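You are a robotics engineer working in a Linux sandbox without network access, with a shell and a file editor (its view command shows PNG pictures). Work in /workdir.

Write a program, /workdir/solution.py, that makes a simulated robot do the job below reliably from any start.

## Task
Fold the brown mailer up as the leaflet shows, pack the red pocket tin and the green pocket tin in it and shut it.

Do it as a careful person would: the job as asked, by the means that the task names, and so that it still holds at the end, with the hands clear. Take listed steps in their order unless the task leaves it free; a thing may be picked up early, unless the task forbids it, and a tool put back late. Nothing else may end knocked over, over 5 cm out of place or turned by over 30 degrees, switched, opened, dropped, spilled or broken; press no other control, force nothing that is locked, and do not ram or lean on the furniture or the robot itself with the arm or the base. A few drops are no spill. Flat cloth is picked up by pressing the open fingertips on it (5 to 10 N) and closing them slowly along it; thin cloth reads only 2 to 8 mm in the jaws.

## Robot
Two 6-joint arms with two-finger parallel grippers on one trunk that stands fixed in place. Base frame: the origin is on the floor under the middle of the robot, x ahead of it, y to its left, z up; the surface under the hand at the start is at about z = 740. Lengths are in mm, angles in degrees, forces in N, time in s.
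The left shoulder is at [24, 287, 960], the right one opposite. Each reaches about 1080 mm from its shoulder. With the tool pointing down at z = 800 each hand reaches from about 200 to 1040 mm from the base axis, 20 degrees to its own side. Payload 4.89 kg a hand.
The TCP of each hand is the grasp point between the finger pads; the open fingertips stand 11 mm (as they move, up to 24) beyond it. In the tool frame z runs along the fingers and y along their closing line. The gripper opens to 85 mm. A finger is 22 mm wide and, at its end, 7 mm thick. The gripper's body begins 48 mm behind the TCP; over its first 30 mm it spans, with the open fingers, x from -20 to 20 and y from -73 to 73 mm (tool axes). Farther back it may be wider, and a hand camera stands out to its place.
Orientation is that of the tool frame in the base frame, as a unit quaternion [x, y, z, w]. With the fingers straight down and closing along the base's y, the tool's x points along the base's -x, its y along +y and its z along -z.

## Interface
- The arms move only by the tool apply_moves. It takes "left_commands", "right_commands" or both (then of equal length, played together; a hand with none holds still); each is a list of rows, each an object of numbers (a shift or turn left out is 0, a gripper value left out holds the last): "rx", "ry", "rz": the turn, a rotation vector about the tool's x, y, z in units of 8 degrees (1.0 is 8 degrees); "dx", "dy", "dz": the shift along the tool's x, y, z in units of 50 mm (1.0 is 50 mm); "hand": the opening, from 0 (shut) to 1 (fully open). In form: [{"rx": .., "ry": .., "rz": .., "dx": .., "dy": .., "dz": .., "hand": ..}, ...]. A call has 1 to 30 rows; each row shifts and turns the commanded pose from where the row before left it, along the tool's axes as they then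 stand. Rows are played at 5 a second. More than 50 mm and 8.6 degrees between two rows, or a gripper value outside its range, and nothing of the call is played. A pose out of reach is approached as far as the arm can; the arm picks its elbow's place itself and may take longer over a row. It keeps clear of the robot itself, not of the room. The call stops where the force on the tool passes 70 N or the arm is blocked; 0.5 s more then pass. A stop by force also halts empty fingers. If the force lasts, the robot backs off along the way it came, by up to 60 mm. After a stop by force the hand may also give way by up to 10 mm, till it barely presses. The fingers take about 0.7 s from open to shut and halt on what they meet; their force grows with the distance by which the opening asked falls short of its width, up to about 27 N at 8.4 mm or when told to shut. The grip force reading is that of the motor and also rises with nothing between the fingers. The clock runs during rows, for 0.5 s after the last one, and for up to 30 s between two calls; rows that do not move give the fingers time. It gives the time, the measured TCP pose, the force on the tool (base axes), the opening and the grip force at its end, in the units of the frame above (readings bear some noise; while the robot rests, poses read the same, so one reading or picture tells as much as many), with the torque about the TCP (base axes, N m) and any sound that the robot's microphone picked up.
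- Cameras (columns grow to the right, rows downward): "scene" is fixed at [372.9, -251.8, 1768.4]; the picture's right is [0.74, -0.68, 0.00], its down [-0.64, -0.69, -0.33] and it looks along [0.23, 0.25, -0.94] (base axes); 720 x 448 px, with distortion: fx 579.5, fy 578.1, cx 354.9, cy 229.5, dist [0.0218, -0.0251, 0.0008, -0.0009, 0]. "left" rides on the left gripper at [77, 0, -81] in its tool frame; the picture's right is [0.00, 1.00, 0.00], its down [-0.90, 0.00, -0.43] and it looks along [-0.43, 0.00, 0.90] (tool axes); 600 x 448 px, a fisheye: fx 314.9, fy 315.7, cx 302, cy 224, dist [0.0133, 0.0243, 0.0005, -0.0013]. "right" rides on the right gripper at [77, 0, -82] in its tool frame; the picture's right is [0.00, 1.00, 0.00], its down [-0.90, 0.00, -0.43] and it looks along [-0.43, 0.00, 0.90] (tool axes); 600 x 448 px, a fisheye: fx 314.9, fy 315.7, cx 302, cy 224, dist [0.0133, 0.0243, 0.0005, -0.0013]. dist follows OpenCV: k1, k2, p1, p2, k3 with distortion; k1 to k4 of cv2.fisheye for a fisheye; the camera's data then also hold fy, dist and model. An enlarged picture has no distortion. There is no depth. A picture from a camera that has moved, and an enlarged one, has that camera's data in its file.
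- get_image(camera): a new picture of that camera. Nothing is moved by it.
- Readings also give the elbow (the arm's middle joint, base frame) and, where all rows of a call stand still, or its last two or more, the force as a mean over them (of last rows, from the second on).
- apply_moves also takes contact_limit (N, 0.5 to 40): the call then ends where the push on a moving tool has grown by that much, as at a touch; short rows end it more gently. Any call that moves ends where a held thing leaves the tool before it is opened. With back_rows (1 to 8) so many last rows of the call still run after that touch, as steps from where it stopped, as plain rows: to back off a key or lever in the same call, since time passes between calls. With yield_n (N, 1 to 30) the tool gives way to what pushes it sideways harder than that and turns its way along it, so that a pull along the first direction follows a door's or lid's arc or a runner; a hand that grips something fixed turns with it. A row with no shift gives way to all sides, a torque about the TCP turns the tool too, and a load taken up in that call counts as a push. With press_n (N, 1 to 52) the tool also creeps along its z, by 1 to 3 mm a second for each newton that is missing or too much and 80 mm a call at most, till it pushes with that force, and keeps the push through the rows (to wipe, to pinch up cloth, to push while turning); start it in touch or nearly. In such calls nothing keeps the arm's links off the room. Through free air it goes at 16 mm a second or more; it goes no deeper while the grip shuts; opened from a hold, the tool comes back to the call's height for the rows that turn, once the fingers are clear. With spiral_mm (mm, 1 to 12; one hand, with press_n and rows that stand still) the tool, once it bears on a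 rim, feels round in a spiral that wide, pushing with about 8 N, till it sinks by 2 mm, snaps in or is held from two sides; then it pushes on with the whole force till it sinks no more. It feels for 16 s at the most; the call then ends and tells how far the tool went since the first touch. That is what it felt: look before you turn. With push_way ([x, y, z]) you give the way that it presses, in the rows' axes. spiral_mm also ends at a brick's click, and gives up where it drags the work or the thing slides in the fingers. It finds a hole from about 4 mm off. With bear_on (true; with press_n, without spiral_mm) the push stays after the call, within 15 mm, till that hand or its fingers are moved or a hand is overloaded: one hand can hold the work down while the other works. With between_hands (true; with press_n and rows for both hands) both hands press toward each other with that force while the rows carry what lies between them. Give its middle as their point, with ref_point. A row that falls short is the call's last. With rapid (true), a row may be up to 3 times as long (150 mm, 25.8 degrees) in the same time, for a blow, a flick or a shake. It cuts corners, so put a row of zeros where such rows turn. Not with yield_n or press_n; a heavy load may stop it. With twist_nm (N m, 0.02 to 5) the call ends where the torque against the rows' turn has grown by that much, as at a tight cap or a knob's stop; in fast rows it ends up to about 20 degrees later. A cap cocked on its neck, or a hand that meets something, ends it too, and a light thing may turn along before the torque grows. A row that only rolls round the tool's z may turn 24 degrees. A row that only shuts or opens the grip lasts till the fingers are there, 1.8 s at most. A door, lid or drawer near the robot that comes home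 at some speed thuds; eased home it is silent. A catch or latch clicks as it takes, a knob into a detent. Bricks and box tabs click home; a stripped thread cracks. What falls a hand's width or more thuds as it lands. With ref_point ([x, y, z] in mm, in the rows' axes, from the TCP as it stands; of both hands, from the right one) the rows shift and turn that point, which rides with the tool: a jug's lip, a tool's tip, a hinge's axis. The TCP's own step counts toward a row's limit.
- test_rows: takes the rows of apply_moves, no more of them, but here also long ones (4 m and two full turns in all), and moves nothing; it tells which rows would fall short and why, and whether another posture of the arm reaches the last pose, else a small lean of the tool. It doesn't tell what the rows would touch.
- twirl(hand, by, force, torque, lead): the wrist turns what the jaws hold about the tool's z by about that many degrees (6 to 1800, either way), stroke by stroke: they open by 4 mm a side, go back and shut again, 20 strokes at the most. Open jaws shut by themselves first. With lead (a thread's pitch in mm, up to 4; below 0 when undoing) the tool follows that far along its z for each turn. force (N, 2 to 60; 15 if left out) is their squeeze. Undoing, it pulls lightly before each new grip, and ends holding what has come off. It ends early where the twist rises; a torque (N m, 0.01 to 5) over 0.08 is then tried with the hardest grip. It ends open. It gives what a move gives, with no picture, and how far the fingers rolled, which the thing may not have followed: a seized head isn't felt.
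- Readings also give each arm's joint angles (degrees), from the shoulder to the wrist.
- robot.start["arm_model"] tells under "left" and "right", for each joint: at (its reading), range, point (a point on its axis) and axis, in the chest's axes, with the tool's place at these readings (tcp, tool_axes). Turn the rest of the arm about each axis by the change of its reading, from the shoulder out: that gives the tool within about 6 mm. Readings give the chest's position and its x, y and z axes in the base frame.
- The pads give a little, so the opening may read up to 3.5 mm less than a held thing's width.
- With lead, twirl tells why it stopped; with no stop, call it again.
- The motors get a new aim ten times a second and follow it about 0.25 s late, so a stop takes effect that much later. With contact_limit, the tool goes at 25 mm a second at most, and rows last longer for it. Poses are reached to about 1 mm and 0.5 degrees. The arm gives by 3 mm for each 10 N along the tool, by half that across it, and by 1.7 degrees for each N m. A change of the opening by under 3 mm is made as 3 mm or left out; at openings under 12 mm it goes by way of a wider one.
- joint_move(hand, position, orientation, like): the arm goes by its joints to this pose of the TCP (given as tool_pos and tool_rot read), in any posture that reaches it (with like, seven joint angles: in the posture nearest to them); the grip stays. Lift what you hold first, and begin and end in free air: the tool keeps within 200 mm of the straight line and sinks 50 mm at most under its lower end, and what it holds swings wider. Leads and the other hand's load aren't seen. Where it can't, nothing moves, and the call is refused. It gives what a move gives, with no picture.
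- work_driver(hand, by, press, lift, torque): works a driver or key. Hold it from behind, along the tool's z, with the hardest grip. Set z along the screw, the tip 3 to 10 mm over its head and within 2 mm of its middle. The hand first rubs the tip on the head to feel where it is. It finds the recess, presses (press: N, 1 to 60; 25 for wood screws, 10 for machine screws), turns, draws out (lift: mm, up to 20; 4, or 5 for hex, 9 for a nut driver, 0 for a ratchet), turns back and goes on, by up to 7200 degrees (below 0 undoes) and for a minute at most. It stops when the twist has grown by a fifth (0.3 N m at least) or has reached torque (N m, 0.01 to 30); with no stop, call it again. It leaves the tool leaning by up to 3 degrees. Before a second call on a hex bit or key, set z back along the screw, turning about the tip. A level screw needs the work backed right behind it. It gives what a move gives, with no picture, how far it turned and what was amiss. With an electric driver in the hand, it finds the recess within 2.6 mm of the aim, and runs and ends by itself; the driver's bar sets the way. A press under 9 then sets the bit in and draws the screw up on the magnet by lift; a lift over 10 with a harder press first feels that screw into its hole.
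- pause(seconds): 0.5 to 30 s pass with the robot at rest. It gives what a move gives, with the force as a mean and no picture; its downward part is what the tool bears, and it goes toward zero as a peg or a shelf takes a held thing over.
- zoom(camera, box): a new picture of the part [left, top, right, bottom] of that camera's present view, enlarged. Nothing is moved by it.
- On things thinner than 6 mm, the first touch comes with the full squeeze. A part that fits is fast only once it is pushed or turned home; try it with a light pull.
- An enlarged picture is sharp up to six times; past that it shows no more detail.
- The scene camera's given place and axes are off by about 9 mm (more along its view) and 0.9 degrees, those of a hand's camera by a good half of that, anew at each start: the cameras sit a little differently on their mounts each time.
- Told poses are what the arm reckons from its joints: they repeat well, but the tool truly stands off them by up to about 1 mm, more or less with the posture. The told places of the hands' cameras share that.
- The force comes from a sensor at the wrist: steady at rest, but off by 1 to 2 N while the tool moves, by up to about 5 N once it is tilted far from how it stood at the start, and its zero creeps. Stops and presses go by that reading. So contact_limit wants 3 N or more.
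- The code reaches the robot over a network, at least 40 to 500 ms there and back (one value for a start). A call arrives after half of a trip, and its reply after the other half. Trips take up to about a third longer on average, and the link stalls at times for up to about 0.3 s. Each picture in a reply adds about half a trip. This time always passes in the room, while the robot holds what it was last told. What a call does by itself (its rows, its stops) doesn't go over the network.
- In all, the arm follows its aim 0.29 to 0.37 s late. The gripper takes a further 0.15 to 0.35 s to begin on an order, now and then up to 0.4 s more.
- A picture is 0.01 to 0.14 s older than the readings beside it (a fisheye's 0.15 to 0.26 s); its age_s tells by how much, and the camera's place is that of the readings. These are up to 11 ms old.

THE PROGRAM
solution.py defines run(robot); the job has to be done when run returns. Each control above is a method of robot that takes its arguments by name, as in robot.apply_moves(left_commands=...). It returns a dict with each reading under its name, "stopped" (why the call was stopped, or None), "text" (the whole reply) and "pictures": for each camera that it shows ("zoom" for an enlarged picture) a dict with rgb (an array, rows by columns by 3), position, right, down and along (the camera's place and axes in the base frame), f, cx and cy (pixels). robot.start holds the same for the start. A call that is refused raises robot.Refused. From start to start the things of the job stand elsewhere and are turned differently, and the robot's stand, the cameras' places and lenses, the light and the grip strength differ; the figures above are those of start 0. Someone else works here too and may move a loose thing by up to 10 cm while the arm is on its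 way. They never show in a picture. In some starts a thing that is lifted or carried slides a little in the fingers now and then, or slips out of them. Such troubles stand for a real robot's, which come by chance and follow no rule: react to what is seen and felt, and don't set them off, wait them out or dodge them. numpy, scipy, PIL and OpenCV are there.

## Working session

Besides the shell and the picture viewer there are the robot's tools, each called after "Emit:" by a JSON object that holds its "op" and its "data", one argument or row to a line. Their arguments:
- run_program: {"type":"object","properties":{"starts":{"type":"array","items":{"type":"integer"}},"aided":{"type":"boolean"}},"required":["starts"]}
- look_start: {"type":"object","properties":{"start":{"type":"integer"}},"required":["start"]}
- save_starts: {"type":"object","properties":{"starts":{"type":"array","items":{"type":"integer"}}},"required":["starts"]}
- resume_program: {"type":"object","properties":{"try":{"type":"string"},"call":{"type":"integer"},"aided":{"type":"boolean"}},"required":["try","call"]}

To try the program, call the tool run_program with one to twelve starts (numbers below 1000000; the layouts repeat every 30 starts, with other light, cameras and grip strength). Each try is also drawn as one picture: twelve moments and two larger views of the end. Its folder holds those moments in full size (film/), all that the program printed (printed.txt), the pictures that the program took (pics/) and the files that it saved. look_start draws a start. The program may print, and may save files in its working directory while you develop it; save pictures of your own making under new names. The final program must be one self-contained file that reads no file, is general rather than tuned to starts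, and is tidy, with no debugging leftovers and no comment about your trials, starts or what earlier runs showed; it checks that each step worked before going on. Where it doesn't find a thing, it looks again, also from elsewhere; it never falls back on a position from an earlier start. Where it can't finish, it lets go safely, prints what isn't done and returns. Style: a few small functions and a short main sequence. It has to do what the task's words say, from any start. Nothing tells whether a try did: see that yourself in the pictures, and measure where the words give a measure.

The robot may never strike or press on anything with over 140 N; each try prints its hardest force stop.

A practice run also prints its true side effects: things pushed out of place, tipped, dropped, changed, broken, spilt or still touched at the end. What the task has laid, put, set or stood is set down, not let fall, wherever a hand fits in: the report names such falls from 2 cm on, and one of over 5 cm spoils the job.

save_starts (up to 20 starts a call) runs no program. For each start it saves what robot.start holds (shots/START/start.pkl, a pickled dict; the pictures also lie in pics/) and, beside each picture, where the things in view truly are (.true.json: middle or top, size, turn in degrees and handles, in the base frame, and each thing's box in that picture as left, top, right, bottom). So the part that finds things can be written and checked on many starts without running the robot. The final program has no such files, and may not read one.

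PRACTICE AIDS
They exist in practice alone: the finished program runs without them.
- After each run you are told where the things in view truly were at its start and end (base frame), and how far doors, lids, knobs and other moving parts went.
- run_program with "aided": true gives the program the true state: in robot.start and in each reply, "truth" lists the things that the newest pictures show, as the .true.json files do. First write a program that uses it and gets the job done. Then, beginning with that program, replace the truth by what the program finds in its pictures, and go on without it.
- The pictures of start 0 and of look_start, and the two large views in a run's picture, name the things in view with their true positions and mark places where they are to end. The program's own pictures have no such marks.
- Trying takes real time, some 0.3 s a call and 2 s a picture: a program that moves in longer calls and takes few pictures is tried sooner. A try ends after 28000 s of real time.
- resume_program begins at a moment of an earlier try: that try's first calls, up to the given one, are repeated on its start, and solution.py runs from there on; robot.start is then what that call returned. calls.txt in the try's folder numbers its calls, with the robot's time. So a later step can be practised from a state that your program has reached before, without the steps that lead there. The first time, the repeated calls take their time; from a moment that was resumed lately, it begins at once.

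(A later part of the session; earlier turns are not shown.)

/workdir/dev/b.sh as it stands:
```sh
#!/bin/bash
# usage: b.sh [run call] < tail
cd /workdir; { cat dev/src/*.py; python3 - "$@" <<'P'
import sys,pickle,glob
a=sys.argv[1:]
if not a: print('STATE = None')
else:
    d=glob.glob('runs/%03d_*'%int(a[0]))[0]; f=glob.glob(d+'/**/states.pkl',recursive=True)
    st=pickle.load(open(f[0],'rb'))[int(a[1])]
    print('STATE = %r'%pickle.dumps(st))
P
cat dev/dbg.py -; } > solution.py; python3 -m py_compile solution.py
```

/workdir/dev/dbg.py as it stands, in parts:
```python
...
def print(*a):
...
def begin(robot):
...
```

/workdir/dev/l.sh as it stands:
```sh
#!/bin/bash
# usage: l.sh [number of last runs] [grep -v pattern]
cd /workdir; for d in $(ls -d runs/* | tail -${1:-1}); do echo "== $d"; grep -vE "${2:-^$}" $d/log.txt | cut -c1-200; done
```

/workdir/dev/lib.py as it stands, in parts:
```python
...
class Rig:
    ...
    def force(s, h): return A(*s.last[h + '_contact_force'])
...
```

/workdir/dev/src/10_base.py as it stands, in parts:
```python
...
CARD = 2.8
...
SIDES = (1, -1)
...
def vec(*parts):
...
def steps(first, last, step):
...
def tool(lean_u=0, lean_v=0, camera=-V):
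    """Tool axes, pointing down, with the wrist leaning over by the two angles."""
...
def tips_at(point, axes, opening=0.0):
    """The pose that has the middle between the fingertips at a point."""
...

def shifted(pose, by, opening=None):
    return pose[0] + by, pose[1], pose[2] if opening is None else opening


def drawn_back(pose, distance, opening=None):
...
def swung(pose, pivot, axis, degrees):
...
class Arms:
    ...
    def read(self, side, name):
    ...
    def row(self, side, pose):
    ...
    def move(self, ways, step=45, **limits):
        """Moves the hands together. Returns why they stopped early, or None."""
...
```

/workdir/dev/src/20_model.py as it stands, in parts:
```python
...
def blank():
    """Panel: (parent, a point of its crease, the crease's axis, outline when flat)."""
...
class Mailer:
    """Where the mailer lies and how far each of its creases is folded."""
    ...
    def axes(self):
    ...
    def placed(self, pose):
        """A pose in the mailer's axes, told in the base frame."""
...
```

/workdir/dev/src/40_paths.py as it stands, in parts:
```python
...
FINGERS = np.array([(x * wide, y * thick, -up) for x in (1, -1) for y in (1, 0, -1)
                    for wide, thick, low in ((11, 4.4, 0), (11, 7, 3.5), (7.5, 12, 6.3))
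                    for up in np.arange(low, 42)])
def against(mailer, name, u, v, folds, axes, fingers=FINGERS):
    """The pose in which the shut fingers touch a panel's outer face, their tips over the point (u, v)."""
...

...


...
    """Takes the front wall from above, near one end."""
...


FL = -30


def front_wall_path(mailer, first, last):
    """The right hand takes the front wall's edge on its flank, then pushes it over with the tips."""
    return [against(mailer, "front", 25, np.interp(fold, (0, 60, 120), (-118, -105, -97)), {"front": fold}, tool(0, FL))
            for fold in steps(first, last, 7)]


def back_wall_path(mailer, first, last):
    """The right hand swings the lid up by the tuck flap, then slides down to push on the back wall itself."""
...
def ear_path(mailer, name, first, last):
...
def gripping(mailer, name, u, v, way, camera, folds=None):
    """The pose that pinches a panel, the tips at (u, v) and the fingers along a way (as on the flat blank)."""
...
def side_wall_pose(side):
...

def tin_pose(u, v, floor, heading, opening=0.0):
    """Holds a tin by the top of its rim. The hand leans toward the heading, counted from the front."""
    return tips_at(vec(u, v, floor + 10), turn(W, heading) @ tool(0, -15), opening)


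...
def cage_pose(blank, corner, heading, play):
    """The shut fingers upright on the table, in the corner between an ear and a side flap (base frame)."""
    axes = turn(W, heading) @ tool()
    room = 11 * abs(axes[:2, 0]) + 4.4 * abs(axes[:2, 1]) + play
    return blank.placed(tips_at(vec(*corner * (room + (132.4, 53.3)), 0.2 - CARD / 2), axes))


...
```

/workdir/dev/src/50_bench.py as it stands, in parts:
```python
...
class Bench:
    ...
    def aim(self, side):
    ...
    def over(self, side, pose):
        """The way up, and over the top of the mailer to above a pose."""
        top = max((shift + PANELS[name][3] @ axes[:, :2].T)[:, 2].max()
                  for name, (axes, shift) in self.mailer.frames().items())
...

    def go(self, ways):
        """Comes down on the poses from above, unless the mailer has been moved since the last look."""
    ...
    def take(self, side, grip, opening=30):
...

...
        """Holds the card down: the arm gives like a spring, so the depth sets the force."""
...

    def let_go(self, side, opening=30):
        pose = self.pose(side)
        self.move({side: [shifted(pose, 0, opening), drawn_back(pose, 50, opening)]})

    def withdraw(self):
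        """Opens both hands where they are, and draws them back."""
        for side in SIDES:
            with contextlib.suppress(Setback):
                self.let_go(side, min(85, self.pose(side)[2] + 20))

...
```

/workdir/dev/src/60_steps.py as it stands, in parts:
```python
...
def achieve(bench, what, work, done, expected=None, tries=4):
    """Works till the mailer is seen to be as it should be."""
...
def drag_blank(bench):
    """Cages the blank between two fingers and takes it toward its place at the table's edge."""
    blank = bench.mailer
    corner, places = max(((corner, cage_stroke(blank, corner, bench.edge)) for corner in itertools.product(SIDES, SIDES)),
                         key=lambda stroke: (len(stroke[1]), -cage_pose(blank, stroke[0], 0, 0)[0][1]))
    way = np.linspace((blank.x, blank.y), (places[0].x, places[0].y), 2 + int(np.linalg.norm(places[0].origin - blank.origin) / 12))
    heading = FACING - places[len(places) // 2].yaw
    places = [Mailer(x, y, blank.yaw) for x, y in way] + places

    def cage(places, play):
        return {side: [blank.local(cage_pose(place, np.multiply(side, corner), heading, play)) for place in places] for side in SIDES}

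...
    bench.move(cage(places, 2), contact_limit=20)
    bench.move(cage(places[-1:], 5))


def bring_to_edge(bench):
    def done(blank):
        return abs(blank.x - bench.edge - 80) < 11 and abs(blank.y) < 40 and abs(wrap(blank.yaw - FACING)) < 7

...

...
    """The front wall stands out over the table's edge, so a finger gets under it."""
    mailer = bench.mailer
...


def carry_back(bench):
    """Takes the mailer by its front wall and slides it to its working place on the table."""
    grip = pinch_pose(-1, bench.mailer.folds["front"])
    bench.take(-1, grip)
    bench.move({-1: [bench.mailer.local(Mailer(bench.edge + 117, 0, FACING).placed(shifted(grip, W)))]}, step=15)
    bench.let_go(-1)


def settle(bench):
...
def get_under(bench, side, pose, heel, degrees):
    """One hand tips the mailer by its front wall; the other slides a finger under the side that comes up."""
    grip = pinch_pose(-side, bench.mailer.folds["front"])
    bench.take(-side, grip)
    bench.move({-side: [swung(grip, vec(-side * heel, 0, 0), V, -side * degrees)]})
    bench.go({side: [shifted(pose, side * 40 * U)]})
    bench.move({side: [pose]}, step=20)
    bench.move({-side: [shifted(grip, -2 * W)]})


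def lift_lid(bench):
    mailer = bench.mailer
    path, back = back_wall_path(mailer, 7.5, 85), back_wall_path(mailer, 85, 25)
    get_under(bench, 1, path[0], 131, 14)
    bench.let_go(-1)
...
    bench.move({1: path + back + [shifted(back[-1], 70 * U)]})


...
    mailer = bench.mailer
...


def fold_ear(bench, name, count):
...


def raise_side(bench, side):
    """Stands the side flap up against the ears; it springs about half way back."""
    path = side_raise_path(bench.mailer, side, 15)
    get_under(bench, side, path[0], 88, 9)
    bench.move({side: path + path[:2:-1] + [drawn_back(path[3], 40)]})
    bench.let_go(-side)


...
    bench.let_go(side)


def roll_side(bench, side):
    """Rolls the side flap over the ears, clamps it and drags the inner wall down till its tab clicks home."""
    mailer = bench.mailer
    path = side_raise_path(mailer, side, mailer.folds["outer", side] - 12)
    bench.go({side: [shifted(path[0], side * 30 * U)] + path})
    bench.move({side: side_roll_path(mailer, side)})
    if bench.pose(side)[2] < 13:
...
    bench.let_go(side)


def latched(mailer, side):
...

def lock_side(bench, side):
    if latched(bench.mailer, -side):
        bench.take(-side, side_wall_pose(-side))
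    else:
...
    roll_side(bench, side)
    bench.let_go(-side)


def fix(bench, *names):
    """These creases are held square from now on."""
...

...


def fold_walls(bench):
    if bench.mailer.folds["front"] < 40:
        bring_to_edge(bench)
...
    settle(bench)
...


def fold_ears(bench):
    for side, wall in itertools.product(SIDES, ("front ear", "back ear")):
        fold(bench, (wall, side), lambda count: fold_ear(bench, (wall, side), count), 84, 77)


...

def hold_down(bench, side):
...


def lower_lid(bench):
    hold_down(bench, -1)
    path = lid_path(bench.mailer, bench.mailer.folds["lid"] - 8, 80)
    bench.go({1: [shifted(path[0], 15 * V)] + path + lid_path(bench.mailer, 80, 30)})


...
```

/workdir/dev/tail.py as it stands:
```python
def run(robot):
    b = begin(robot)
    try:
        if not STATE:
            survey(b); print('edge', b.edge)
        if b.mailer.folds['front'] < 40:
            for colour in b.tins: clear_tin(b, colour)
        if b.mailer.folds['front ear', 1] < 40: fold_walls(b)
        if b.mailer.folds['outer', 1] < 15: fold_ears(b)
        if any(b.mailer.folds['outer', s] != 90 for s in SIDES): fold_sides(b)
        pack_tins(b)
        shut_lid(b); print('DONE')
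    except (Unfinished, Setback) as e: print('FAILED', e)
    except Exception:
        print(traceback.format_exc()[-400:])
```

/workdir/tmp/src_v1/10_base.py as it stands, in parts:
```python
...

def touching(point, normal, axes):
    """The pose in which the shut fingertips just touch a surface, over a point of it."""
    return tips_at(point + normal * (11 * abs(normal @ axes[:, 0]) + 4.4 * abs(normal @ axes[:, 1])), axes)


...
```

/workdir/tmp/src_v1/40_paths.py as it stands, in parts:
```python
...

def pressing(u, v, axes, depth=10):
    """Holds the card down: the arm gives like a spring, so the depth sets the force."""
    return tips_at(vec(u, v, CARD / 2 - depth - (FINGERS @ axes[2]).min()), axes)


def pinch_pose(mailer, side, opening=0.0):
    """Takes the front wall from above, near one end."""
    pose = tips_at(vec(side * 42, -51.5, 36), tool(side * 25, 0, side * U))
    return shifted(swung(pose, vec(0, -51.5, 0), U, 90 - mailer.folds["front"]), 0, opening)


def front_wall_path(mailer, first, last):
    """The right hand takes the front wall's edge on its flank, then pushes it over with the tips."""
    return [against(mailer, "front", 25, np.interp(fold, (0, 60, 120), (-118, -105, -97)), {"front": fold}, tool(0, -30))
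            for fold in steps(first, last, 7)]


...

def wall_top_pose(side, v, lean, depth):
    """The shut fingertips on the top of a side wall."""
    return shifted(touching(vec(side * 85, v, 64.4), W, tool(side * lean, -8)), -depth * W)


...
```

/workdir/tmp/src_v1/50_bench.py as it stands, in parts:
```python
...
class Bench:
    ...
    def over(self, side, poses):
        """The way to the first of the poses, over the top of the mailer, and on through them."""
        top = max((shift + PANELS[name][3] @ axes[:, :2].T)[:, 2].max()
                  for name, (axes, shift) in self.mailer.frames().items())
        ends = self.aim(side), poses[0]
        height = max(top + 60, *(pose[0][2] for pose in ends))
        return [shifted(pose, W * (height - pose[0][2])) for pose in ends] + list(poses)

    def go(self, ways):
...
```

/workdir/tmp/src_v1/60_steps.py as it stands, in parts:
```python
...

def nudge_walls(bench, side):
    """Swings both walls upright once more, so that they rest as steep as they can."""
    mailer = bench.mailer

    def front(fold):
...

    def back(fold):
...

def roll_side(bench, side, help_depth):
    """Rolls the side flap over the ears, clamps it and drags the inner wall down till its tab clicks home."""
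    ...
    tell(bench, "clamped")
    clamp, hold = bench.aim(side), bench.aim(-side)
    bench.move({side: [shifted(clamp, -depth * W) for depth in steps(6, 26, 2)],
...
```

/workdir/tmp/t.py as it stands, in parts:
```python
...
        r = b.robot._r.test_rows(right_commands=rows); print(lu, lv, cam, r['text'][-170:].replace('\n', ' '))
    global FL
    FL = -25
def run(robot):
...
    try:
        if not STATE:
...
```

Emit:
{"op": "run_program", "data": {
  "starts": [8,4,15],
  "aided": true
}}

```text
start 8: the program ran to its end; ended at 101 s after 52 calls; force stops 0; side effects: sample mailer is still touched; picture: runs/038_start8/film.png
truly, at the start (base frame, mm): brown mailer middle [554.0, 1.0, 741.0], turned -127.0 degrees; red pocket tin middle [744.0, 230.0, 749.0], turned -80.0 degrees; brown mailer inside top [557.0, -1.0, 743.0], turned -127.0 degrees; green pocket tin middle [615.0, -408.0, 749.0], turned 18.0 degrees; brown mailer left front ear middle [553.0, 136.0, 741.0], turned to -0.0 degrees (shut 90.0, open 0.0); brown mailer right lid wing middle [625.0, -178.0, 741.0], turned to 0.0 degrees (shut 90.0, open 0.0); brown mailer left outer wall middle [626.0, 97.0, 741.0], turned to -0.0 degrees (shut 90.0, open 0.0); brown mailer front wall middle [488.0, 51.0, 741.0], turned to 0.0 degrees (shut 90.0, open 0.0); brown mailer left wall top middle [647.0, 125.0, 741.0], turned to -0.0 degrees (shut 90.0, open 0.0); brown mailer left inner wall middle [667.0, 152.0, 741.0], turned to -0.0 degrees (shut 90.0, open 0.0); brown mailer tuck flap middle [748.0, -144.0, 741.0], turned to -0.0 degrees (shut 90.0, open 0.0); brown mailer lid middle [685.0, -98.0, 741.0], turned to -0.0 degrees (shut 90.0, open 0.0); brown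 mailer right back ear middle [555.0, -134.0, 741.0], turned to 0.0 degrees (shut 90.0, open 0.0); brown mailer left back ear middle [684.0, 38.0, 741.0], turned to 0.0 degrees (shut 90.0, open 0.0); brown mailer back wall middle [620.0, -49.0, 741.0], turned to -0.0 degrees (shut 90.0, open 0.0); brown mailer right front ear middle [424.0, -36.0, 741.0], turned to -0.0 degrees (shut 90.0, open 0.0)
truly, at the end (base frame, mm): brown mailer middle [446.0, 3.0, 741.0], turned -91.0 degrees; red pocket tin middle [659.0, 340.0, 749.0], turned -80.0 degrees; brown mailer inside top [450.0, 3.0, 743.0], turned -91.0 degrees; green pocket tin middle [615.0, -408.0, 749.0], turned 18.0 degrees; brown mailer left outer wall middle [448.0, 123.0, 742.0], turned to 0.0 degrees (shut 90.0, open 0.0); brown mailer back wall middle [529.0, 2.0, 741.0], turned to 0.0 degrees (shut 90.0, open 0.0); brown mailer left back ear middle [529.0, 110.0, 742.0], turned to 0.0 degrees (shut 90.0, open 0.0); brown mailer front wall middle [363.0, 4.0, 742.0], turned to 0.0 degrees (shut 90.0, open 0.0); brown mailer left wall top middle [448.0, 158.0, 742.0], turned to 0.0 degrees (shut 90.0, open 0.0); brown mailer right front ear middle [363.0, -103.0, 742.0], turned to 0.0 degrees (shut 90.0, open 0.0); brown mailer left front ear middle [366.0, 112.0, 742.0], turned to 0.0 degrees (shut 90.0, open 0.0); brown mailer left inner wall middle [449.0, 192.0, 742.0], turned to 0.0 degrees (shut 90.0, open 0.0); brown mailer left lid wing middle [612.0, 101.0, 742.0], turned to 0.0 degrees (shut 90.0, open 0.0); brown mailer lid middle [611.0, 1.0, 742.0], turned to -0.0 degrees (shut 90.0, open 0.0); brown mailer right back ear middle [526.0, -105.0, 742.0], turned to 0.0 degrees (shut 90.0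, open 0.0); brown mailer right outer wall middle [445.0, -117.0, 741.0], turned to -0.0 degrees (shut 90.0, open 0.0)
truly, parts that move: brown mailer left front ear turns from 90 (shut) to 0 (open) degrees: -0 at the start, -0 to -0 on the way, 0 at the end; brown mailer right lid wing turns from 90 (shut) to 0 (open) degrees: 0 at the start, 0 to 0 on the way, 0 at the end; brown mailer left outer wall turns from 90 (shut) to 0 (open) degrees: -0 at the start, -0 to -0 on the way, 0 at the end; brown mailer front wall turns from 90 (shut) to 0 (open) degrees: 0 at the start, -0.1 to 0 on the way, 0 at the end; brown mailer left wall top turns from 90 (shut) to 0 (open) degrees: -0 at the start, -0 to -0 on the way, 0 at the end; brown mailer left inner wall turns from 90 (shut) to 0 (open) degrees: -0 at the start, -0 to -0 on the way, 0 at the end; brown mailer tuck flap turns from 90 (shut) to 0 (open) degrees: -0 at the start, -0 to -0 on the way, -0 at the end; brown mailer lid turns from 90 (shut) to 0 (open) degrees: -0 at the start, -0 to -0 on the way, -0 at the end

start 4: the program ran to its end; ended at 548 s after 251 calls; force stops 0; side effects: none; picture: runs/038_start4/film.png
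truly, at the start (base frame, mm): brown mailer middle [749.0, 41.0, 741.0], turned 101.0 degrees; red pocket tin middle [852.0, 238.0, 749.0], turned 3.0 degrees; brown mailer inside top [745.0, 41.0, 743.0], turned 101.0 degrees; green pocket tin middle [766.0, -309.0, 749.0], turned 113.0 degrees; brown mailer right lid wing middle [568.0, 107.0, 741.0], turned to 0.0 degrees (shut 90.0, open 0.0); brown mailer right back ear middle [648.0, 131.0, 741.0], turned to 0.0 degrees (shut 90.0, open 0.0); brown mailer right inner wall middle [712.0, 227.0, 741.0], turned to -0.0 degrees (shut 90.0, open 0.0); brown mailer right wall top middle [718.0, 193.0, 741.0], turned to -0.0 degrees (shut 90.0, open 0.0); brown mailer right outer wall middle [725.0, 159.0, 741.0], turned to -0.0 degrees (shut 90.0, open 0.0); brown mailer lid middle [588.0, 9.0, 741.0], turned to -0.0 degrees (shut 90.0, open 0.0); brown mailer tuck flap middle [512.0, -6.0, 741.0], turned to -0.0 degrees (shut 90.0, open 0.0); brown mailer back wall middle [668.0, 25.0, 741.0], turned to -0.0 degrees (shut 90.0, open 0.0); brown mailer right front ear middle [808.0, 163.0, 741.0], turned to -0.0 degrees (shut 90.0, open 0.0); brown mailer left lid wing middle [608.0, -89.0, 741.0], turned to 0.0 degrees (shut 90.0, open 0.0); brown mailer left back ear middle [690.0, -80.0, 741.0], turned to 0.0 degrees (shut 90.0, open 0.0); brown mailer front wall middle [830.0, 58.0, 741.0], turned to 0.0 degrees (shut 90.0, open 0.0)
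truly, at the end (base frame, mm): brown mailer middle [686.0, 0.0, 741.0], turned -91.0 degrees; red pocket tin middle [857.0, 350.0, 749.0], turned 4.0 degrees; brown mailer inside top [690.0, -1.0, 743.0], turned -91.0 degrees; green pocket tin middle [767.0, -339.0, 749.0], turned 113.0 degrees; brown mailer right inner wall middle [685.0, -165.0, 807.0], turned to 1.4 degrees (shut 90.0, open 0.0); brown mailer left inner wall middle [688.0, 163.0, 808.0], turned to 1.4 degrees (shut 90.0, open 0.0); brown mailer right wall top middle [685.0, -140.0, 784.0], turned to 1.3 degrees (shut 90.0, open 0.0); brown mailer left wall top middle [688.0, 139.0, 785.0], turned to 1.3 degrees (shut 90.0, open 0.0); brown mailer right front ear middle [653.0, -88.0, 774.0], turned to 81.5 degrees (shut 90.0, open 0.0); brown mailer left front ear middle [655.0, 88.0, 774.0], turned to 82.6 degrees (shut 90.0, open 0.0); brown mailer right lid wing middle [798.0, -102.0, 836.0], turned to 0.9 degrees (shut 90.0, open 0.0); brown mailer left lid wing middle [800.0, 98.0, 836.0], turned to 1.3 degrees (shut 90.0, open 0.0); brown mailer right outer wall middle [685.0, -113.0, 762.0], turned to 40.1 degrees (shut 90.0, open 0.0); brown mailer left outer wall middle [687.0, 112.0, 762.0], turned to 40.2 degrees (shut 90.0, open 0.0); brown mailer right back ear middle [735.0, -90.0, 779.0], turned to 79.5 degrees (shut 90.0, open 0.0); brown mailer left back ear middle [736.0, 87.0, 779.0], turned to 83.1 degrees (shut 90.0, open 0.0)
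truly, parts that move: brown mailer right lid wing turns from 90 (shut) to 0 (open) degrees: 0 at the start, 0 to 1 on the way, 0.9 at the end; brown mailer right back ear turns from 90 (shut) to 0 (open) degrees: 0 at the start, -1 to 106.7 on the way, 79.5 at the end; brown mailer right inner wall turns from 90 (shut) to 0 (open) degrees: -0 at the start, -0 to 4.9 on the way, 1.4 at the end; brown mailer right wall top turns from 90 (shut) to 0 (open) degrees: -0 at the start, -0 to 5.5 on the way, 1.3 at the end; brown mailer right outer wall turns from 90 (shut) to 0 (open) degrees: -0 at the start, -0 to 40.6 on the way, 40.1 at the end; brown mailer lid turns from 90 (shut) to 0 (open) degrees: -0 at the start, -0 to 4.5 on the way, 0.5 at the end; brown mailer tuck flap turns from 90 (shut) to 0 (open) degrees: -0 at the start, -0 to 1.4 on the way, 1.1 at the end; brown mailer back wall turns from 90 (shut) to 0 (open) degrees: -0 at the start, -0 to 121.1 on the way, 56.7 at the end

start 15: the program ran to its end; ended at 507 s after 227 calls; force stops 1, the hardest at 96 N; side effects: none; picture: runs/038_start15/film.png
truly, at the start (base frame, mm): brown mailer middle [697.0, 13.0, 741.0], turned 23.0 degrees; red pocket tin middle [777.0, 303.0, 749.0], turned 136.0 degrees; brown mailer inside top [695.0, 17.0, 743.0], turned 23.0 degrees; green pocket tin middle [768.0, -293.0, 749.0], turned 146.0 degrees; brown mailer tuck flap middle [602.0, 236.0, 741.0], turned to -0.0 degrees (shut 90.0, open 0.0); brown mailer lid middle [633.0, 164.0, 741.0], turned to -0.0 degrees (shut 90.0, open 0.0); brown mailer left lid wing middle [541.0, 125.0, 741.0], turned to 0.0 degrees (shut 90.0, open 0.0); brown mailer right lid wing middle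 [725.0, 203.0, 741.0], turned to 0.0 degrees (shut 90.0, open 0.0); brown mailer back wall middle [665.0, 90.0, 741.0], turned to -0.0 degrees (shut 90.0, open 0.0); brown mailer left back ear middle [566.0, 46.0, 741.0], turned to 0.0 degrees (shut 90.0, open 0.0); brown mailer left inner wall middle [523.0, -61.0, 741.0], turned to -0.0 degrees (shut 90.0, open 0.0); brown mailer left front ear middle [630.0, -104.0, 741.0], turned to -0.0 degrees (shut 90.0, open 0.0); brown mailer right back ear middle [764.0, 130.0, 741.0], turned to 0.0 degrees (shut 90.0, open 0.0); brown mailer left wall top middle [554.0, -47.0, 741.0], turned to -0.0 degrees (shut 90.0, open 0.0); brown mailer left outer wall middle [587.0, -34.0, 741.0], turned to -0.0 degrees (shut 90.0, open 0.0); brown mailer front wall middle [729.0, -63.0, 741.0], turned to 0.0 degrees (shut 90.0, open 0.0)
truly, at the end (base frame, mm): brown mailer middle [629.0, 10.0, 741.0], turned -90.0 degrees; red pocket tin middle [778.0, 340.0, 749.0], turned 136.0 degrees; brown mailer inside top [633.0, 10.0, 743.0], turned -90.0 degrees; green pocket tin middle [768.0, -340.0, 749.0], turned 146.0 degrees; brown mailer right inner wall middle [628.0, -156.0, 806.0], turned to 1.3 degrees (shut 90.0, open 0.0); brown mailer left inner wall middle [630.0, 174.0, 807.0], turned to 1.4 degrees (shut 90.0, open 0.0); brown mailer right wall top middle [628.0, -130.0, 784.0], turned to 1.3 degrees (shut 90.0, open 0.0); brown mailer left wall top middle [630.0, 149.0, 784.0], turned to 1.3 degrees (shut 90.0, open 0.0); brown mailer right front ear middle [590.0, -79.0, 777.0], turned to 80.9 degrees (shut 90.0, open 0.0); brown mailer left front ear middle [591.0, 97.0, 777.0], turned to 84.6 degrees (shut 90.0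, open 0.0); brown mailer right lid wing middle [736.0, -91.0, 839.0], turned to 1.1 degrees (shut 90.0, open 0.0); brown mailer left lid wing middle [737.0, 109.0, 839.0], turned to 0.7 degrees (shut 90.0, open 0.0); brown mailer right outer wall middle [628.0, -103.0, 762.0], turned to 39.2 degrees (shut 90.0, open 0.0); brown mailer left outer wall middle [629.0, 122.0, 762.0], turned to 39.8 degrees (shut 90.0, open 0.0); brown mailer right back ear middle [676.0, -80.0, 779.0], turned to 78.1 degrees (shut 90.0, open 0.0); brown mailer left back ear middle [677.0, 98.0, 779.0], turned to 81.2 degrees (shut 90.0, open 0.0)
truly, parts that move: brown mailer tuck flap turns from 90 (shut) to 0 (open) degrees: -0 at the start, -0 to 1.4 on the way, 1.1 at the end; brown mailer lid turns from 90 (shut) to 0 (open) degrees: -0 at the start, -0 to 4.3 on the way, 0.7 at the end; brown mailer left lid wing turns from 90 (shut) to 0 (open) degrees: 0 at the start, 0 to 0.7 on the way, 0.7 at the end; brown mailer right lid wing turns from 90 (shut) to 0 (open) degrees: 0 at the start, 0 to 1.1 on the way, 1.1 at the end; brown mailer back wall turns from 90 (shut) to 0 (open) degrees: -0 at the start, -0 to 122.4 on the way, 59.6 at the end; brown mailer left back ear turns from 90 (shut) to 0 (open) degrees: 0 at the start, -1.5 to 107.2 on the way, 81.2 at the end; brown mailer left inner wall turns from 90 (shut) to 0 (open) degrees: -0 at the start, -0 to 4.7 on the way, 1.4 at the end; brown mailer left front ear turns from 90 (shut) to 0 (open) degrees: -0 at the start, -66.2 to 123 on the way, 84.6 at the end
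```

```bash
cd /workdir; dev/l.sh 3 '^#([0-9]|1[0-6]) look' | sed -E 's/\| \[[^|]*t[0-9]+ /| /; s/L\[[^R]*R/R/'
```

```text
== runs/038_start15
   (truth taken)
  #16 red [777.0, 303.0, 749.0] d[-4.5 -2. ] s5.49
  #16 green [768.0, -293.0, 749.0] d[-0.5  3. ] s3.23
edge 518.0
  #20 red [777.0, 303.0, 749.0] d[-3.5  0. ] s2.09
#41 look s0.95 [673 -3 -2] d[-1.7 -0.4 0.2] 
#53 look s0.96 [599 -5 -87]  
#61 peak | FEl=-29 fr=148 FEr=-29 | R[0 -11 15] e[-1 -2 5] w0
#66 fr s0.81 [602 -6 -86]  fr=80 FEr=-15(0!) FEl=-15(-0!)
   (truth taken)
      true 79.6
#73 peak | FEl=-38 fr=150 FEr=-38 | R[2 -9 14] e[-1 -1 5] w0
#79 fr s0.82 [604 -6 -85] d[-1.9 -0.1 0.3] fr=90 FEr=-24(-15!) FEl=-24(-15!)
      true 90.3
#86 peak | FEl=-66 fr=158 FEr=-66 | R[2 -8 17] e[0 0 7] w0
#91 fr s0.78 [605 -6 -85]  fr=92 FEr=-34(-15!) FEl=-34(-15!)
   (truth taken)
      true 92.3
#102 look s0.86 [636 0 -90]  fr=92
#121 ba s0.84 [636 1 -89]  fr=92 ba?33(33)
  #126 STOP stopped in row 7 (left hand): the force on the tool passed its limit at 96 N (the readings are from 
folding back: stopped in row 7 (left hand): the force on the tool passed its limit at 96 N (the readings are f
#134 ba s0.84 [637 2 -90]  fr=92 ba?31(31)
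#147 ba s0.87 [635 3 -91]  fr?92(91) ba?73(74)
#159 FEr s0.82 [635 3 -91]  fr?80(85) ba?73(74) FEr=81
#171 BEr s0.80 [635 3 -91]  fr?80(81) ba?62(63) BEr=78
#183 FEl s0.80 [635 3 -91]  fr?77(77) ba?62(63) FEl=85
#195 BEl s0.80 [635 3 -91]  fr?77(77) ba?58(59) BEl=81
#211 oR s0.80 [630 10 -90]  fr?74(74) ba?60(60) oR=39
#227 oL s0.78 [629 10 -90] d[-1.7 -0.9 -0.1] fr?74(74) ba?60(61) oL=40
== runs/038_start4
  #16 red [852.0, 238.0, 749.0] d[-0.5 -3. ] s6.20
  #16 green [766.0, -309.0, 749.0] d[-8.  5.] s2.74
edge 568.0
  #49 {'right hand out of reach, approached as far as the arm can': 'row 5 (row 5: joint 3 at its end (1 is at the shoulder); short by 20.0 mm and 0.0 degrees)'}
#54 look s0.95 [716 22 175]  
  #62 {'right hand out of reach, approached as far as the arm can': 'row 5 (row 5: joint 3 at its end (1 is at the shoulder); short by 19.0 mm and 0.0 degrees)'}
#67 look s0.96 [726 0 -177]  
#79 look s0.96 [647 13 -99]  
#90 look s0.95 [646 -1 -90]  
#98 peak | FEr=-27 fr=147 FEl=-27 | R[2 -8 12] e[-1 -2 6] w0
#103 fr s0.83 [649 -2 -89]  fr=79 FEr=-13(0!) FEl=-13(0!)
   (truth taken)
      true 79.3
#110 peak | FEr=-33 fr=149 FEl=-33 | R[2 -6 12] e[0 -1 6] w0
#116 fr s0.80 [651 -2 -88]  fr=90 FEr=-23(-13!) FEl=-23(-13!)
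   (truth taken)
      true 90.1
#123 peak | FEr=-60 fr=156 FEl=-60 | R[4 -6 15] e[0 -1 8] w0
#128 fr s0.81 [653 -2 -88]  fr=92 FEr=-33(-23!) FEl=-33(-23!)
   (truth taken)
      true 92.0
#139 look s0.86 [685 0 -90]  fr=92
#158 ba s0.85 [685 0 -90]  fr=92 ba?33(33)
#171 ba s0.87 [683 0 -91]  fr?92(91) ba?72(74)
#183 FEr s0.81 [684 1 -90]  fr?80(86) ba?72(73) FEr=82
#195 BEr s0.79 [684 1 -90]  fr?80(84) ba?60(61) BEr=80
#207 FEl s0.79 [685 1 -90]  fr?79(84) ba?60(61) FEl=83
#219 BEl s0.78 [685 1 -90]  fr?79(84) ba?56(57) BEl=83
#235 oR s0.79 [685 1 -90]  fr?84(84) ba?56(57) oR=40
#251 oL s0.79 [686 0 -91]  fr?84(83) ba?57(58) oL=40
== runs/038_start8
  #16 red [744.0, 230.0, 749.0] d[-4. -2.] s5.01
  #16 green [615.0, -408.0, 749.0] d[-9.  25.5] s1.99
edge 368.0
  #20 red [744.0, 230.0, 749.0] d[-2.5 -0.5] s2.03
#34 look s0.96 [451 12 -98]  
#45 look s0.95 [446 3 -91] d[-1.9 0.9 0.1] 
  #52 {'right hand out of reach, approached as far as the arm can': "row 7 (row 7: the arm would meet the robot's body; short by 33.0 mm and 0.0 degrees)"}
FAILED right hand out of reach, approached as far as the arm can
```

```bash
cd /workdir
grep -h drag runs/038_start8/full.txt | cut -c1-130
python3 - <<'E'
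p='dev/src/50_bench.py'; s=open(p).read()
s=s.replace('''        ends = self.aim(side), pose
        height = max(top + 60, *(end[0][2] for end in ends))
        return [shifted(end, W * (height - end[0][2])) for end in ends]
''','''        return [shifted(end, W * max(0, top + 65 - end[0][2])) for end in (self.aim(side), pose)]
''')
s=s.replace('''    def let_go(''','''    def press(self, side, touch, depth=10):
        """Holds the card down: the arm gives like a spring, so the depth sets the force."""
        self.go({side: [shifted(touch, 10 * W)]})
        self.move({side: [shifted(touch, -depth * W)]}, step=4)

    def let_go(''')
open(p,'w').write(s)
p='dev/src/40_paths.py'; s=open(p).read()
a=s.index('def pressing'); b=s.index('def pinch_pose')
s=s[:a]+'''def resting(u, v, w, axes):
    """The pose in which the shut fingers rest on a level face of the card."""
    return tips_at(vec(u, v, w + CARD / 2 - (FINGERS @ axes[2]).min()), axes)


'''+s[b:]
a=s.index('def wall_top_pose'); b=s.index('def tin_pose')
s=s[:a]+s[b:]
s=s.replace('''def pinch_pose(mailer, side, opening=0.0):
    """Takes the front wall from above, near one end."""
    pose = tips_at(vec(side * 42, -51.5, 36), tool(side * 25, 0, side * U))
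    return shifted(swung(pose, vec(0, -51.5, 0), U, 90 - mailer.folds["front"]), 0, opening)
''','''def pinch_pose(side, fold):
    """Takes the front wall from above, near one end."""
    return swung(tips_at(vec(side * 42, -51.5, 36), tool(side * 25, 0, side * U)), vec(0, -51.5, 0), U, 90 - fold)
''')
s=s.replace('{"front": fold}, tool(0, -30))','{"front": fold}, tool(0, FL))')
s=s.replace('def front_wall_path','FL = -30\n\n\ndef front_wall_path')
open(p,'w').write(s)
p='dev/src/10_base.py'; s=open(p).read()
a=s.index('def touching'); b=s.index('def shifted')
s=s[:a]+s[b:]
open(p,'w').write(s)

p='dev/src/60_steps.py'; s=open(p).read()
def sub(a,b,new):
    global s
    i=s.index(a); j=s.index(b,i); s=s[:i]+new+s[j:]
sub('def fold_front_wall','def carry_back','''def fold_front_wall(bench):
    """The front wall stands out over the table's edge, so a finger gets under it."""
    mailer = bench.mailer
    path, back = front_wall_path(mailer, max(-3, mailer.folds["front"] - 12), 160), front_wall_path(mailer, 160, 66)
    bench.press(-1, resting(-45, 22, 0, tool(-15, 10)))
    bench.go({1: [shifted(path[0], vec(0, -15, -3))] * 2 + path})
    bench.robot.pause(seconds=20)
    bench.move({1: back + [shifted(back[-1], vec(0, -10, 20))]})


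''')
s=s.replace('pinch_pose(bench.mailer, -1)','pinch_pose(-1, bench.mailer.folds["front"])').replace('pinch_pose(bench.mailer, -side)','pinch_pose(-side, bench.mailer.folds["front"])')
s=s.replace('bench.go({-1: [pressing(-40, 20, tool(-15, -15))]})','bench.press(-1, resting(-40, 20, 0, tool(-15, -15)))')
sub('def fold_back_wall','def raise_side','''def fold_back_wall(bench):
    mailer = bench.mailer
    path, back = back_wall_path(mailer, mailer.folds["back"] - 8, 163), back_wall_path(mailer, 70, 163)[::-1]
    bench.press(-1, resting(-150, 20, 0, tool(-25, 0, -U)))
    bench.go({1: [shifted(path[0], 40 * U)] + path})
    bench.robot.pause(seconds=30)
    bench.move({1: back + [shifted(back[-1], 70 * U)]})


def fold_ear(bench, name, count):
    mailer, side = bench.mailer, name[1]
    path, back = ear_path(mailer, name, mailer.folds[name] - 14, 172), ear_path(mailer, name, 172, 75)
    bench.press(-side, resting(-side * 15, -10, 0, tool(-side * 15, -8)))
    bench.go({side: [shifted(path[0], side * 40 * U)] + path})
    bench.robot.pause(seconds=1 + 8 * count)
    bench.move({side: back + [drawn_back(back[-1], 80)]})


''')
sub('def nudge_walls','def roll_side','''def square_walls(bench, side):
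    """The other hand keeps the front wall upright; this one sets the back wall upright by its ear."""
    mailer, ear = bench.mailer, ("back ear", side)
    front = [pinch_pose(-side, fold) for fold in steps(mailer.folds["front"], 88, 4)]
    back = [gripping(mailer, ear, side * 112, 82, (-side * 0.45, -1), -V, {"back": fold, ear: 88})
            for fold in steps(mailer.folds["back"], 88, 4)]
    bench.take(-side, front[0])
    bench.move({-side: front + [shifted(front[-1], -2 * W)]})
    bench.take(side, back[0])
    bench.move({side: back})
    bench.let_go(side)


''')
s=s.replace('def roll_side(bench, side, help_depth):','def roll_side(bench, side):')
sub('        clamp, hold = bench.aim','    bench.let_go(side)','''        bench.move({side: [shifted(bench.aim(side), -depth * W) for depth in steps(6, 26, 2)]})
''')
sub('def lock_side','def fix','''def lock_side(bench, side):
    if latched(bench.mailer, -side):
        bench.take(-side, side_wall_pose(-side))
    else:
        square_walls(bench, side)
    roll_side(bench, side)
    bench.let_go(-side)


''')
sub('def fold(','def fold_ears','''def fold(bench, name, work, expected, least, also=None):
    achieve(bench, f"folding {name}", work, lambda mailer: mailer.folds[name] > least, {name: expected} | (also or {}))


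def fold_walls(bench):
    if bench.mailer.folds["front"] < 40:
        bring_to_edge(bench)
    fold(bench, "front", lambda _: fold_front_wall(bench), 89, 84, {("front ear", side): -22 for side in SIDES})
    settle(bench)
    fold(bench, "back", lambda _: lift_lid(bench), 33, 22)
    fold(bench, "back", lambda _: fold_back_wall(bench), 86, 85, {("back ear", side): -10 for side in SIDES})


''')
s=s.replace('count), 77, 66)','count), 84, 77)')
sub('    if not any(latched','    for side in SIDES:\n        square','')
sub('def hold_down','def lower_lid','''def hold_down(bench, side):
    bench.press(side, resting(side * 85, -10, 63, tool(side * 55, -8)))


''')
s=s.replace("bench.go({side: [shifted(pose, 15 * W), pose] for side, (pose,) in cage([blank], 9).items()})","bench.go({side: [shifted(pose, height * W) for height in (15, 15, 8, 3, 0)] for side, (pose,) in cage([blank], 9).items()})")
s=s.replace('abs(blank.x - bench.edge - 75) < 12','abs(blank.x - bench.edge - 80) < 11')
open(p,'w').write(s)
E
sed -i 's/max(abs(finger\[0\]) + 12, 72 - 45/max(abs(finger[0]) + 12, 82 - 45/' dev/src/40_paths.py
python3 - <<'E'
s=open('/workdir/dev/tail.py').read()
s=s.replace("def run(robot):\n    b = begin(robot)\n","def run(robot):\n    b = begin(robot); probe(b)\n")
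s='''def probe(b):
    m = Mailer(450, 0, -90)
    for lu, lv, cam in ((0, -30, -V), (0, -25, -V), (0, -20, -V), (25, -30, -V), (45, -30, -V), (25, -30, V), (25, -30, U)):
        pose = m.placed(shifted(against(m, 'front', 25, -118, {'front': -3}, tool(lu, lv, cam)), vec(0, -15, -3)))
        keep = dict(b.arms.aim); rows = [b.arms.row(1, p) for p in b.arms.path(1, [shifted(pose, 70 * W), pose], 100)]; b.arms.aim = keep
        r = b.robot._r.test_rows(right_commands=rows); print(lu, lv, cam, r['text'][-170:].replace('\\n', ' '))
    global FL
    FL = -25
'''+s
open('/workdir/tmp/t.py','w').write(s)
E
dev/b.sh 38 45 < tmp/t.py; ls -d runs/038*; cat dev/b.sh | grep glob
```

```text
#24 drag_blank | [554 1 741] y-127 t0  | L[0 1 0] e[1 1 0] w0 R[0 0 0] e[0 0 1] w0
#28 drag_blank | [554 1 741] y-127 t0  | L[0 0 1] e[0 1 0] w0 R[0 0 0] e[-1 0 0] w0
#29 drag_blank | [454 11 742] y-98 t0  | L[-3 0 7] e[0 0 2] w0 R[1 0 0] e[0 0 0] w0
#30 drag_blank | [451 12 742] y-98 t0  | L[-1 4 5] e[1 2 2] w0 R[0 0 0] e[0 1 0] w0
#35 drag_blank | [451 12 742] y-98 t0  | L[0 1 0] e[1 0 0] w0 R[0 0 0] e[0 0 0] w0
#39 drag_blank | [451 12 742] y-98 t0  | L[0 0 0] e[1 1 0] w0 R[0 0 0] e[0 1 0] w0
#40 drag_blank | [449 1 742] y-91 t0  | L[-2 0 4] e[1 1 2] w0 R[0 0 0] e[0 1 0] w0
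#41 drag_blank | [446 3 742] y-91 t0  | L[1 2 3] e[2 1 2] w0 R[0 0 0] e[-1 1 0] w0
runs/038_start15
runs/038_start4
runs/038_start8
import sys,pickle,glob
    d=glob.glob('runs/%03d_*'%int(a[0]))[0]; f=glob.glob(d+'/**/states.pkl',recursive=True)Traceback (most recent call last):
  File "<stdin>", line 6, in <module>
KeyError: 45
```

```bash
cd /workdir; sed -i "s|d=glob.glob('runs/%03d_\*'%int(a\[0\]))\[0\]|d=glob.glob('runs/'+a[0]+('' if '_' in a[0] else '_*'))[0]|" dev/b.sh
sed -i 's|heading = FACING - places\[len(places) // 2\].yaw|heading = wrap(FACING - places[len(places) // 2].yaw) // 90 * 90 + 45|' dev/src/60_steps.py
sed -i 's|room = 11 \* abs(axes\[:2, 0\]) + 4.4 \* abs(axes\[:2, 1\]) + play|room = 12.3 + play|; s|vec(\*corner \* (room + (132.4, 53.3)), 0.2 - CARD / 2)|vec(*corner * (vec(132.4, 53.3) + room), 0.2 - CARD / 2)|' dev/src/40_paths.py
sed -i 's/bench.move(cage(places, 2), contact/bench.move(cage(places, 1.2), contact/' dev/src/60_steps.py
dev/b.sh 038_start8 34 < tmp/t.py; sed -n '30,38p' runs/038_start8/calls.txt
```

```text
30 60.2 s apply_moves
31 64.0 s apply_moves
32 65.3 s pause
33 65.6 s get_image
34 66.2 s get_image
35 73.7 s apply_moves
36 75.0 s pause
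37 75.3 s get_image
38 75.8 s get_image
```

Emit:
{"op": "resume_program", "data": {
  "try": "038_start8",
  "call": 34,
  "aided": true
}}

```text
start 8: the program ran to its end; ended at 862 s after 356 calls; force stops 0; side effects: none; picture: runs/039_start8/film.png
truly, at the start (base frame, mm): brown mailer middle [554.0, 1.0, 741.0], turned -127.0 degrees; red pocket tin middle [744.0, 230.0, 749.0], turned -80.0 degrees; brown mailer inside top [557.0, -1.0, 743.0], turned -127.0 degrees; green pocket tin middle [615.0, -408.0, 749.0], turned 18.0 degrees; brown mailer left front ear middle [553.0, 136.0, 741.0], turned to -0.0 degrees (shut 90.0, open 0.0); brown mailer right lid wing middle [625.0, -178.0, 741.0], turned to 0.0 degrees (shut 90.0, open 0.0); brown mailer left outer wall middle [626.0, 97.0, 741.0], turned to -0.0 degrees (shut 90.0, open 0.0); brown mailer front wall middle [488.0, 51.0, 741.0], turned to 0.0 degrees (shut 90.0, open 0.0); brown mailer left wall top middle [647.0, 125.0, 741.0], turned to -0.0 degrees (shut 90.0, open 0.0); brown mailer left inner wall middle [667.0, 152.0, 741.0], turned to -0.0 degrees (shut 90.0, open 0.0); brown mailer tuck flap middle [748.0, -144.0, 741.0], turned to -0.0 degrees (shut 90.0, open 0.0); brown mailer lid middle [685.0, -98.0, 741.0], turned to -0.0 degrees (shut 90.0, open 0.0); brown mailer right back ear middle [555.0, -134.0, 741.0], turned to 0.0 degrees (shut 90.0, open 0.0); brown mailer left back ear middle [684.0, 38.0, 741.0], turned to 0.0 degrees (shut 90.0, open 0.0); brown mailer back wall middle [620.0, -49.0, 741.0], turned to -0.0 degrees (shut 90.0, open 0.0); brown mailer right front ear middle [424.0, -36.0, 741.0], turned to -0.0 degrees (shut 90.0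, open 0.0)
truly, at the end (base frame, mm): brown mailer middle [483.0, 2.0, 741.0], turned -94.0 degrees; red pocket tin middle [484.0, 36.0, 752.0], turned -88.0 degrees; brown mailer inside top [487.0, 1.0, 743.0], turned -94.0 degrees; green pocket tin middle [496.0, -19.0, 752.0], turned -17.0 degrees; brown mailer tuck flap middle [444.0, 4.0, 873.0], turned to 68.5 degrees (shut 90.0, open 0.0); brown mailer right lid wing middle [479.0, -75.0, 828.0], turned to 90.9 degrees (shut 90.0, open 0.0); brown mailer left lid wing middle [489.0, 78.0, 829.0], turned to 91.3 degrees (shut 90.0, open 0.0); brown mailer right wall top middle [477.0, -83.0, 805.0], turned to 81.9 degrees (shut 90.0, open 0.0); brown mailer left wall top middle [489.0, 87.0, 805.0], turned to 81.9 degrees (shut 90.0, open 0.0); brown mailer lid middle [502.0, 0.0, 843.0], turned to 38.3 degrees (shut 90.0, open 0.0); brown mailer right outer wall middle [477.0, -87.0, 773.0], turned to 89.6 degrees (shut 90.0, open 0.0); brown mailer right inner wall middle [477.0, -80.0, 775.0], turned to 97.4 degrees (shut 90.0, open 0.0); brown mailer left outer wall middle [489.0, 90.0, 773.0], turned to 89.6 degrees (shut 90.0, open 0.0); brown mailer left inner wall middle [489.0, 83.0, 775.0], turned to 97.4 degrees (shut 90.0, open 0.0); brown mailer front wall middle [431.0, 5.0, 773.0], turned to 89.4 degrees (shut 90.0, open 0.0); brown mailer back wall middle [534.0, -2.0, 773.0], turned to 91.0 degrees (shut 90.0, open 0.0)
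truly, parts that move: brown mailer left front ear turns from 90 (shut) to 0 (open) degrees: -0 at the start, -37.6 to 169.1 on the way, 89.4 at the end; brown mailer right lid wing turns from 90 (shut) to 0 (open) degrees: 0 at the start, -10.4 to 172 on the way, 90.9 at the end; brown mailer left outer wall turns from 90 (shut) to 0 (open) degrees: -0 at the start, -0.1 to 90.5 on the way, 89.6 at the end; brown mailer front wall turns from 90 (shut) to 0 (open) degrees: 0 at the start, 0 to 149.2 on the way, 89.4 at the end; brown mailer left wall top turns from 90 (shut) to 0 (open) degrees: -0 at the start, -0.4 to 82.2 on the way, 81.9 at the end; brown mailer left inner wall turns from 90 (shut) to 0 (open) degrees: -0 at the start, -0 to 109.7 on the way, 97.4 at the end; brown mailer tuck flap turns from 90 (shut) to 0 (open) degrees: -0 at the start, -0 to 115.6 on the way, 68.5 at the end; brown mailer lid turns from 90 (shut) to 0 (open) degrees: -0 at the start, -3.5 to 66.9 on the way, 38.3 at the end
```

```bash
cd /workdir; dev/l.sh 1
```

```text
== runs/039_start8
0 -30 [-0. -1. -0.] every row is in reach
0 -25 [-0. -1. -0.] every row is in reach
0 -20 [-0. -1. -0.] every row is in reach
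25 -30 [-0. -1. -0.] every row is in reach
45 -30 [-0. -1. -0.]  body; short by 45.0 mm and 0.0 degrees; no clear posture reaches the last pose from here; it does with the tool turned by [-14.0, 4.0, -4.0] degrees about the base axes)
25 -30 [0. 1. 0.] ort: row 17, 18, 19, 20, 21, 22, 23 (row 17: joint 6 at its end (1 is at the shoulder); short by 5.0 mm and 2.0 degrees; another posture of the arm reaches the last pose)
25 -30 [1. 0. 0.] every row is in reach
#45 look s0.95 [451 -1 -91] d[-1.9 0.8 0.0] 
#59 fr s0.86 [455 -2 -88]  fr=89 FEr=-20 FEl=-20
#70 look s0.85 [486 -1 -90] d[-1.7 0.3 -0.2] fr=88
#90 ba s0.85 [484 2 -88]  fr=89 ba?33(34)
#105 ba s0.74 [482 3 -89]  fr?76(83) ba?93(94) BEr=-27 BEl=-27
#119 FEr s0.73 [482 3 -89]  fr?77(83) ba?93(94) FEr=94
#133 BEr s0.55 [481 3 -91]  fr?77(83) ba?78(85) BEr=92
#147 FEl s0.77 [480 3 -91]  fr?80(80) ba?78(79) FEl=94
#161 BEl s0.81 [480 3 -91] d[-1.6 0.2 0.1] fr?81(81) ba?73(74) BEl=94
#177 oR s0.79 [481 3 -91]  fr?81(81) ba?74(75) oR=40
#193 oL s0.79 [482 2 -91]  fr?80(80) ba?74(75) oL=40
  #207 {'heard': 'click'}
#213 oR s0.77 [483 2 -91]  fr?88(88) ba?88(89) FEr=89 BEr?89(90) oR=90 tR=82(90!) iR=98(90!)
  #222 {'heard': 'click'}
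#228 oL s0.74 [483 2 -92]  fr?89(88) ba?88(90) FEl=89 BEl?89(90) oL=90 tL=82(91!) iL=97(90!)
  #232 red [659.0, 340.0, 749.0] d[-2.5 -1. ] s1.88
  #234 JUMP red pocket tin [659.0, 339.0, 749.0] [478.0, 13.0, 1000.0] -79.0 -81.0 seen #233
#251 LOST look s0.70 [483 2 -92]  
   (truth taken)
  #251 red [-12.  -4.  11.] d[-1.  0.] s2.28
#267 LOST look s0.57 [484 4 -92] d[-1.0 -2.0 0.0] 
   (truth taken)
  #267 red [-35.  -2.  11.] d[-1.5  0.5] s2.23
  #271 green [615.0, -408.0, 749.0] d[-3.   1.5] s1.70
  #273 JUMP green pocket tin [615.0, -408.0, 749.0] [495.0, -16.0, 1000.0] 18.0 -14.0 seen #272
#279 look s0.77 [484 4 -92]  
  #279 green [20. 16. 11.] d[-3.9  1.4] s2.16
#293 tu s0.75 [485 3 -92] d[-1.8 0.7 0.3] tu=68
#306 wR s0.76 [486 2 -92]  wR=91
#319 wL s0.75 [486 3 -92]  wL=91
#331 li s0.71 [483 2 -94] d[-2.2 0.3 0.2] li=38
#344 li s0.70 [483 2 -94] d[-2.3 0.2 0.2] li=38 tu=68
#357 li s0.70 [483 1 -94] d[-2.3 1.1 0.2] li=38 tu=68
#370 li s0.70 [483 1 -94] d[-2.4 0.9 0.1] li=38 tu=68
#383 li s0.70 [483 2 -94] d[-2.2 0.4 0.1] li=38 tu=68
FAILED tucking in
```

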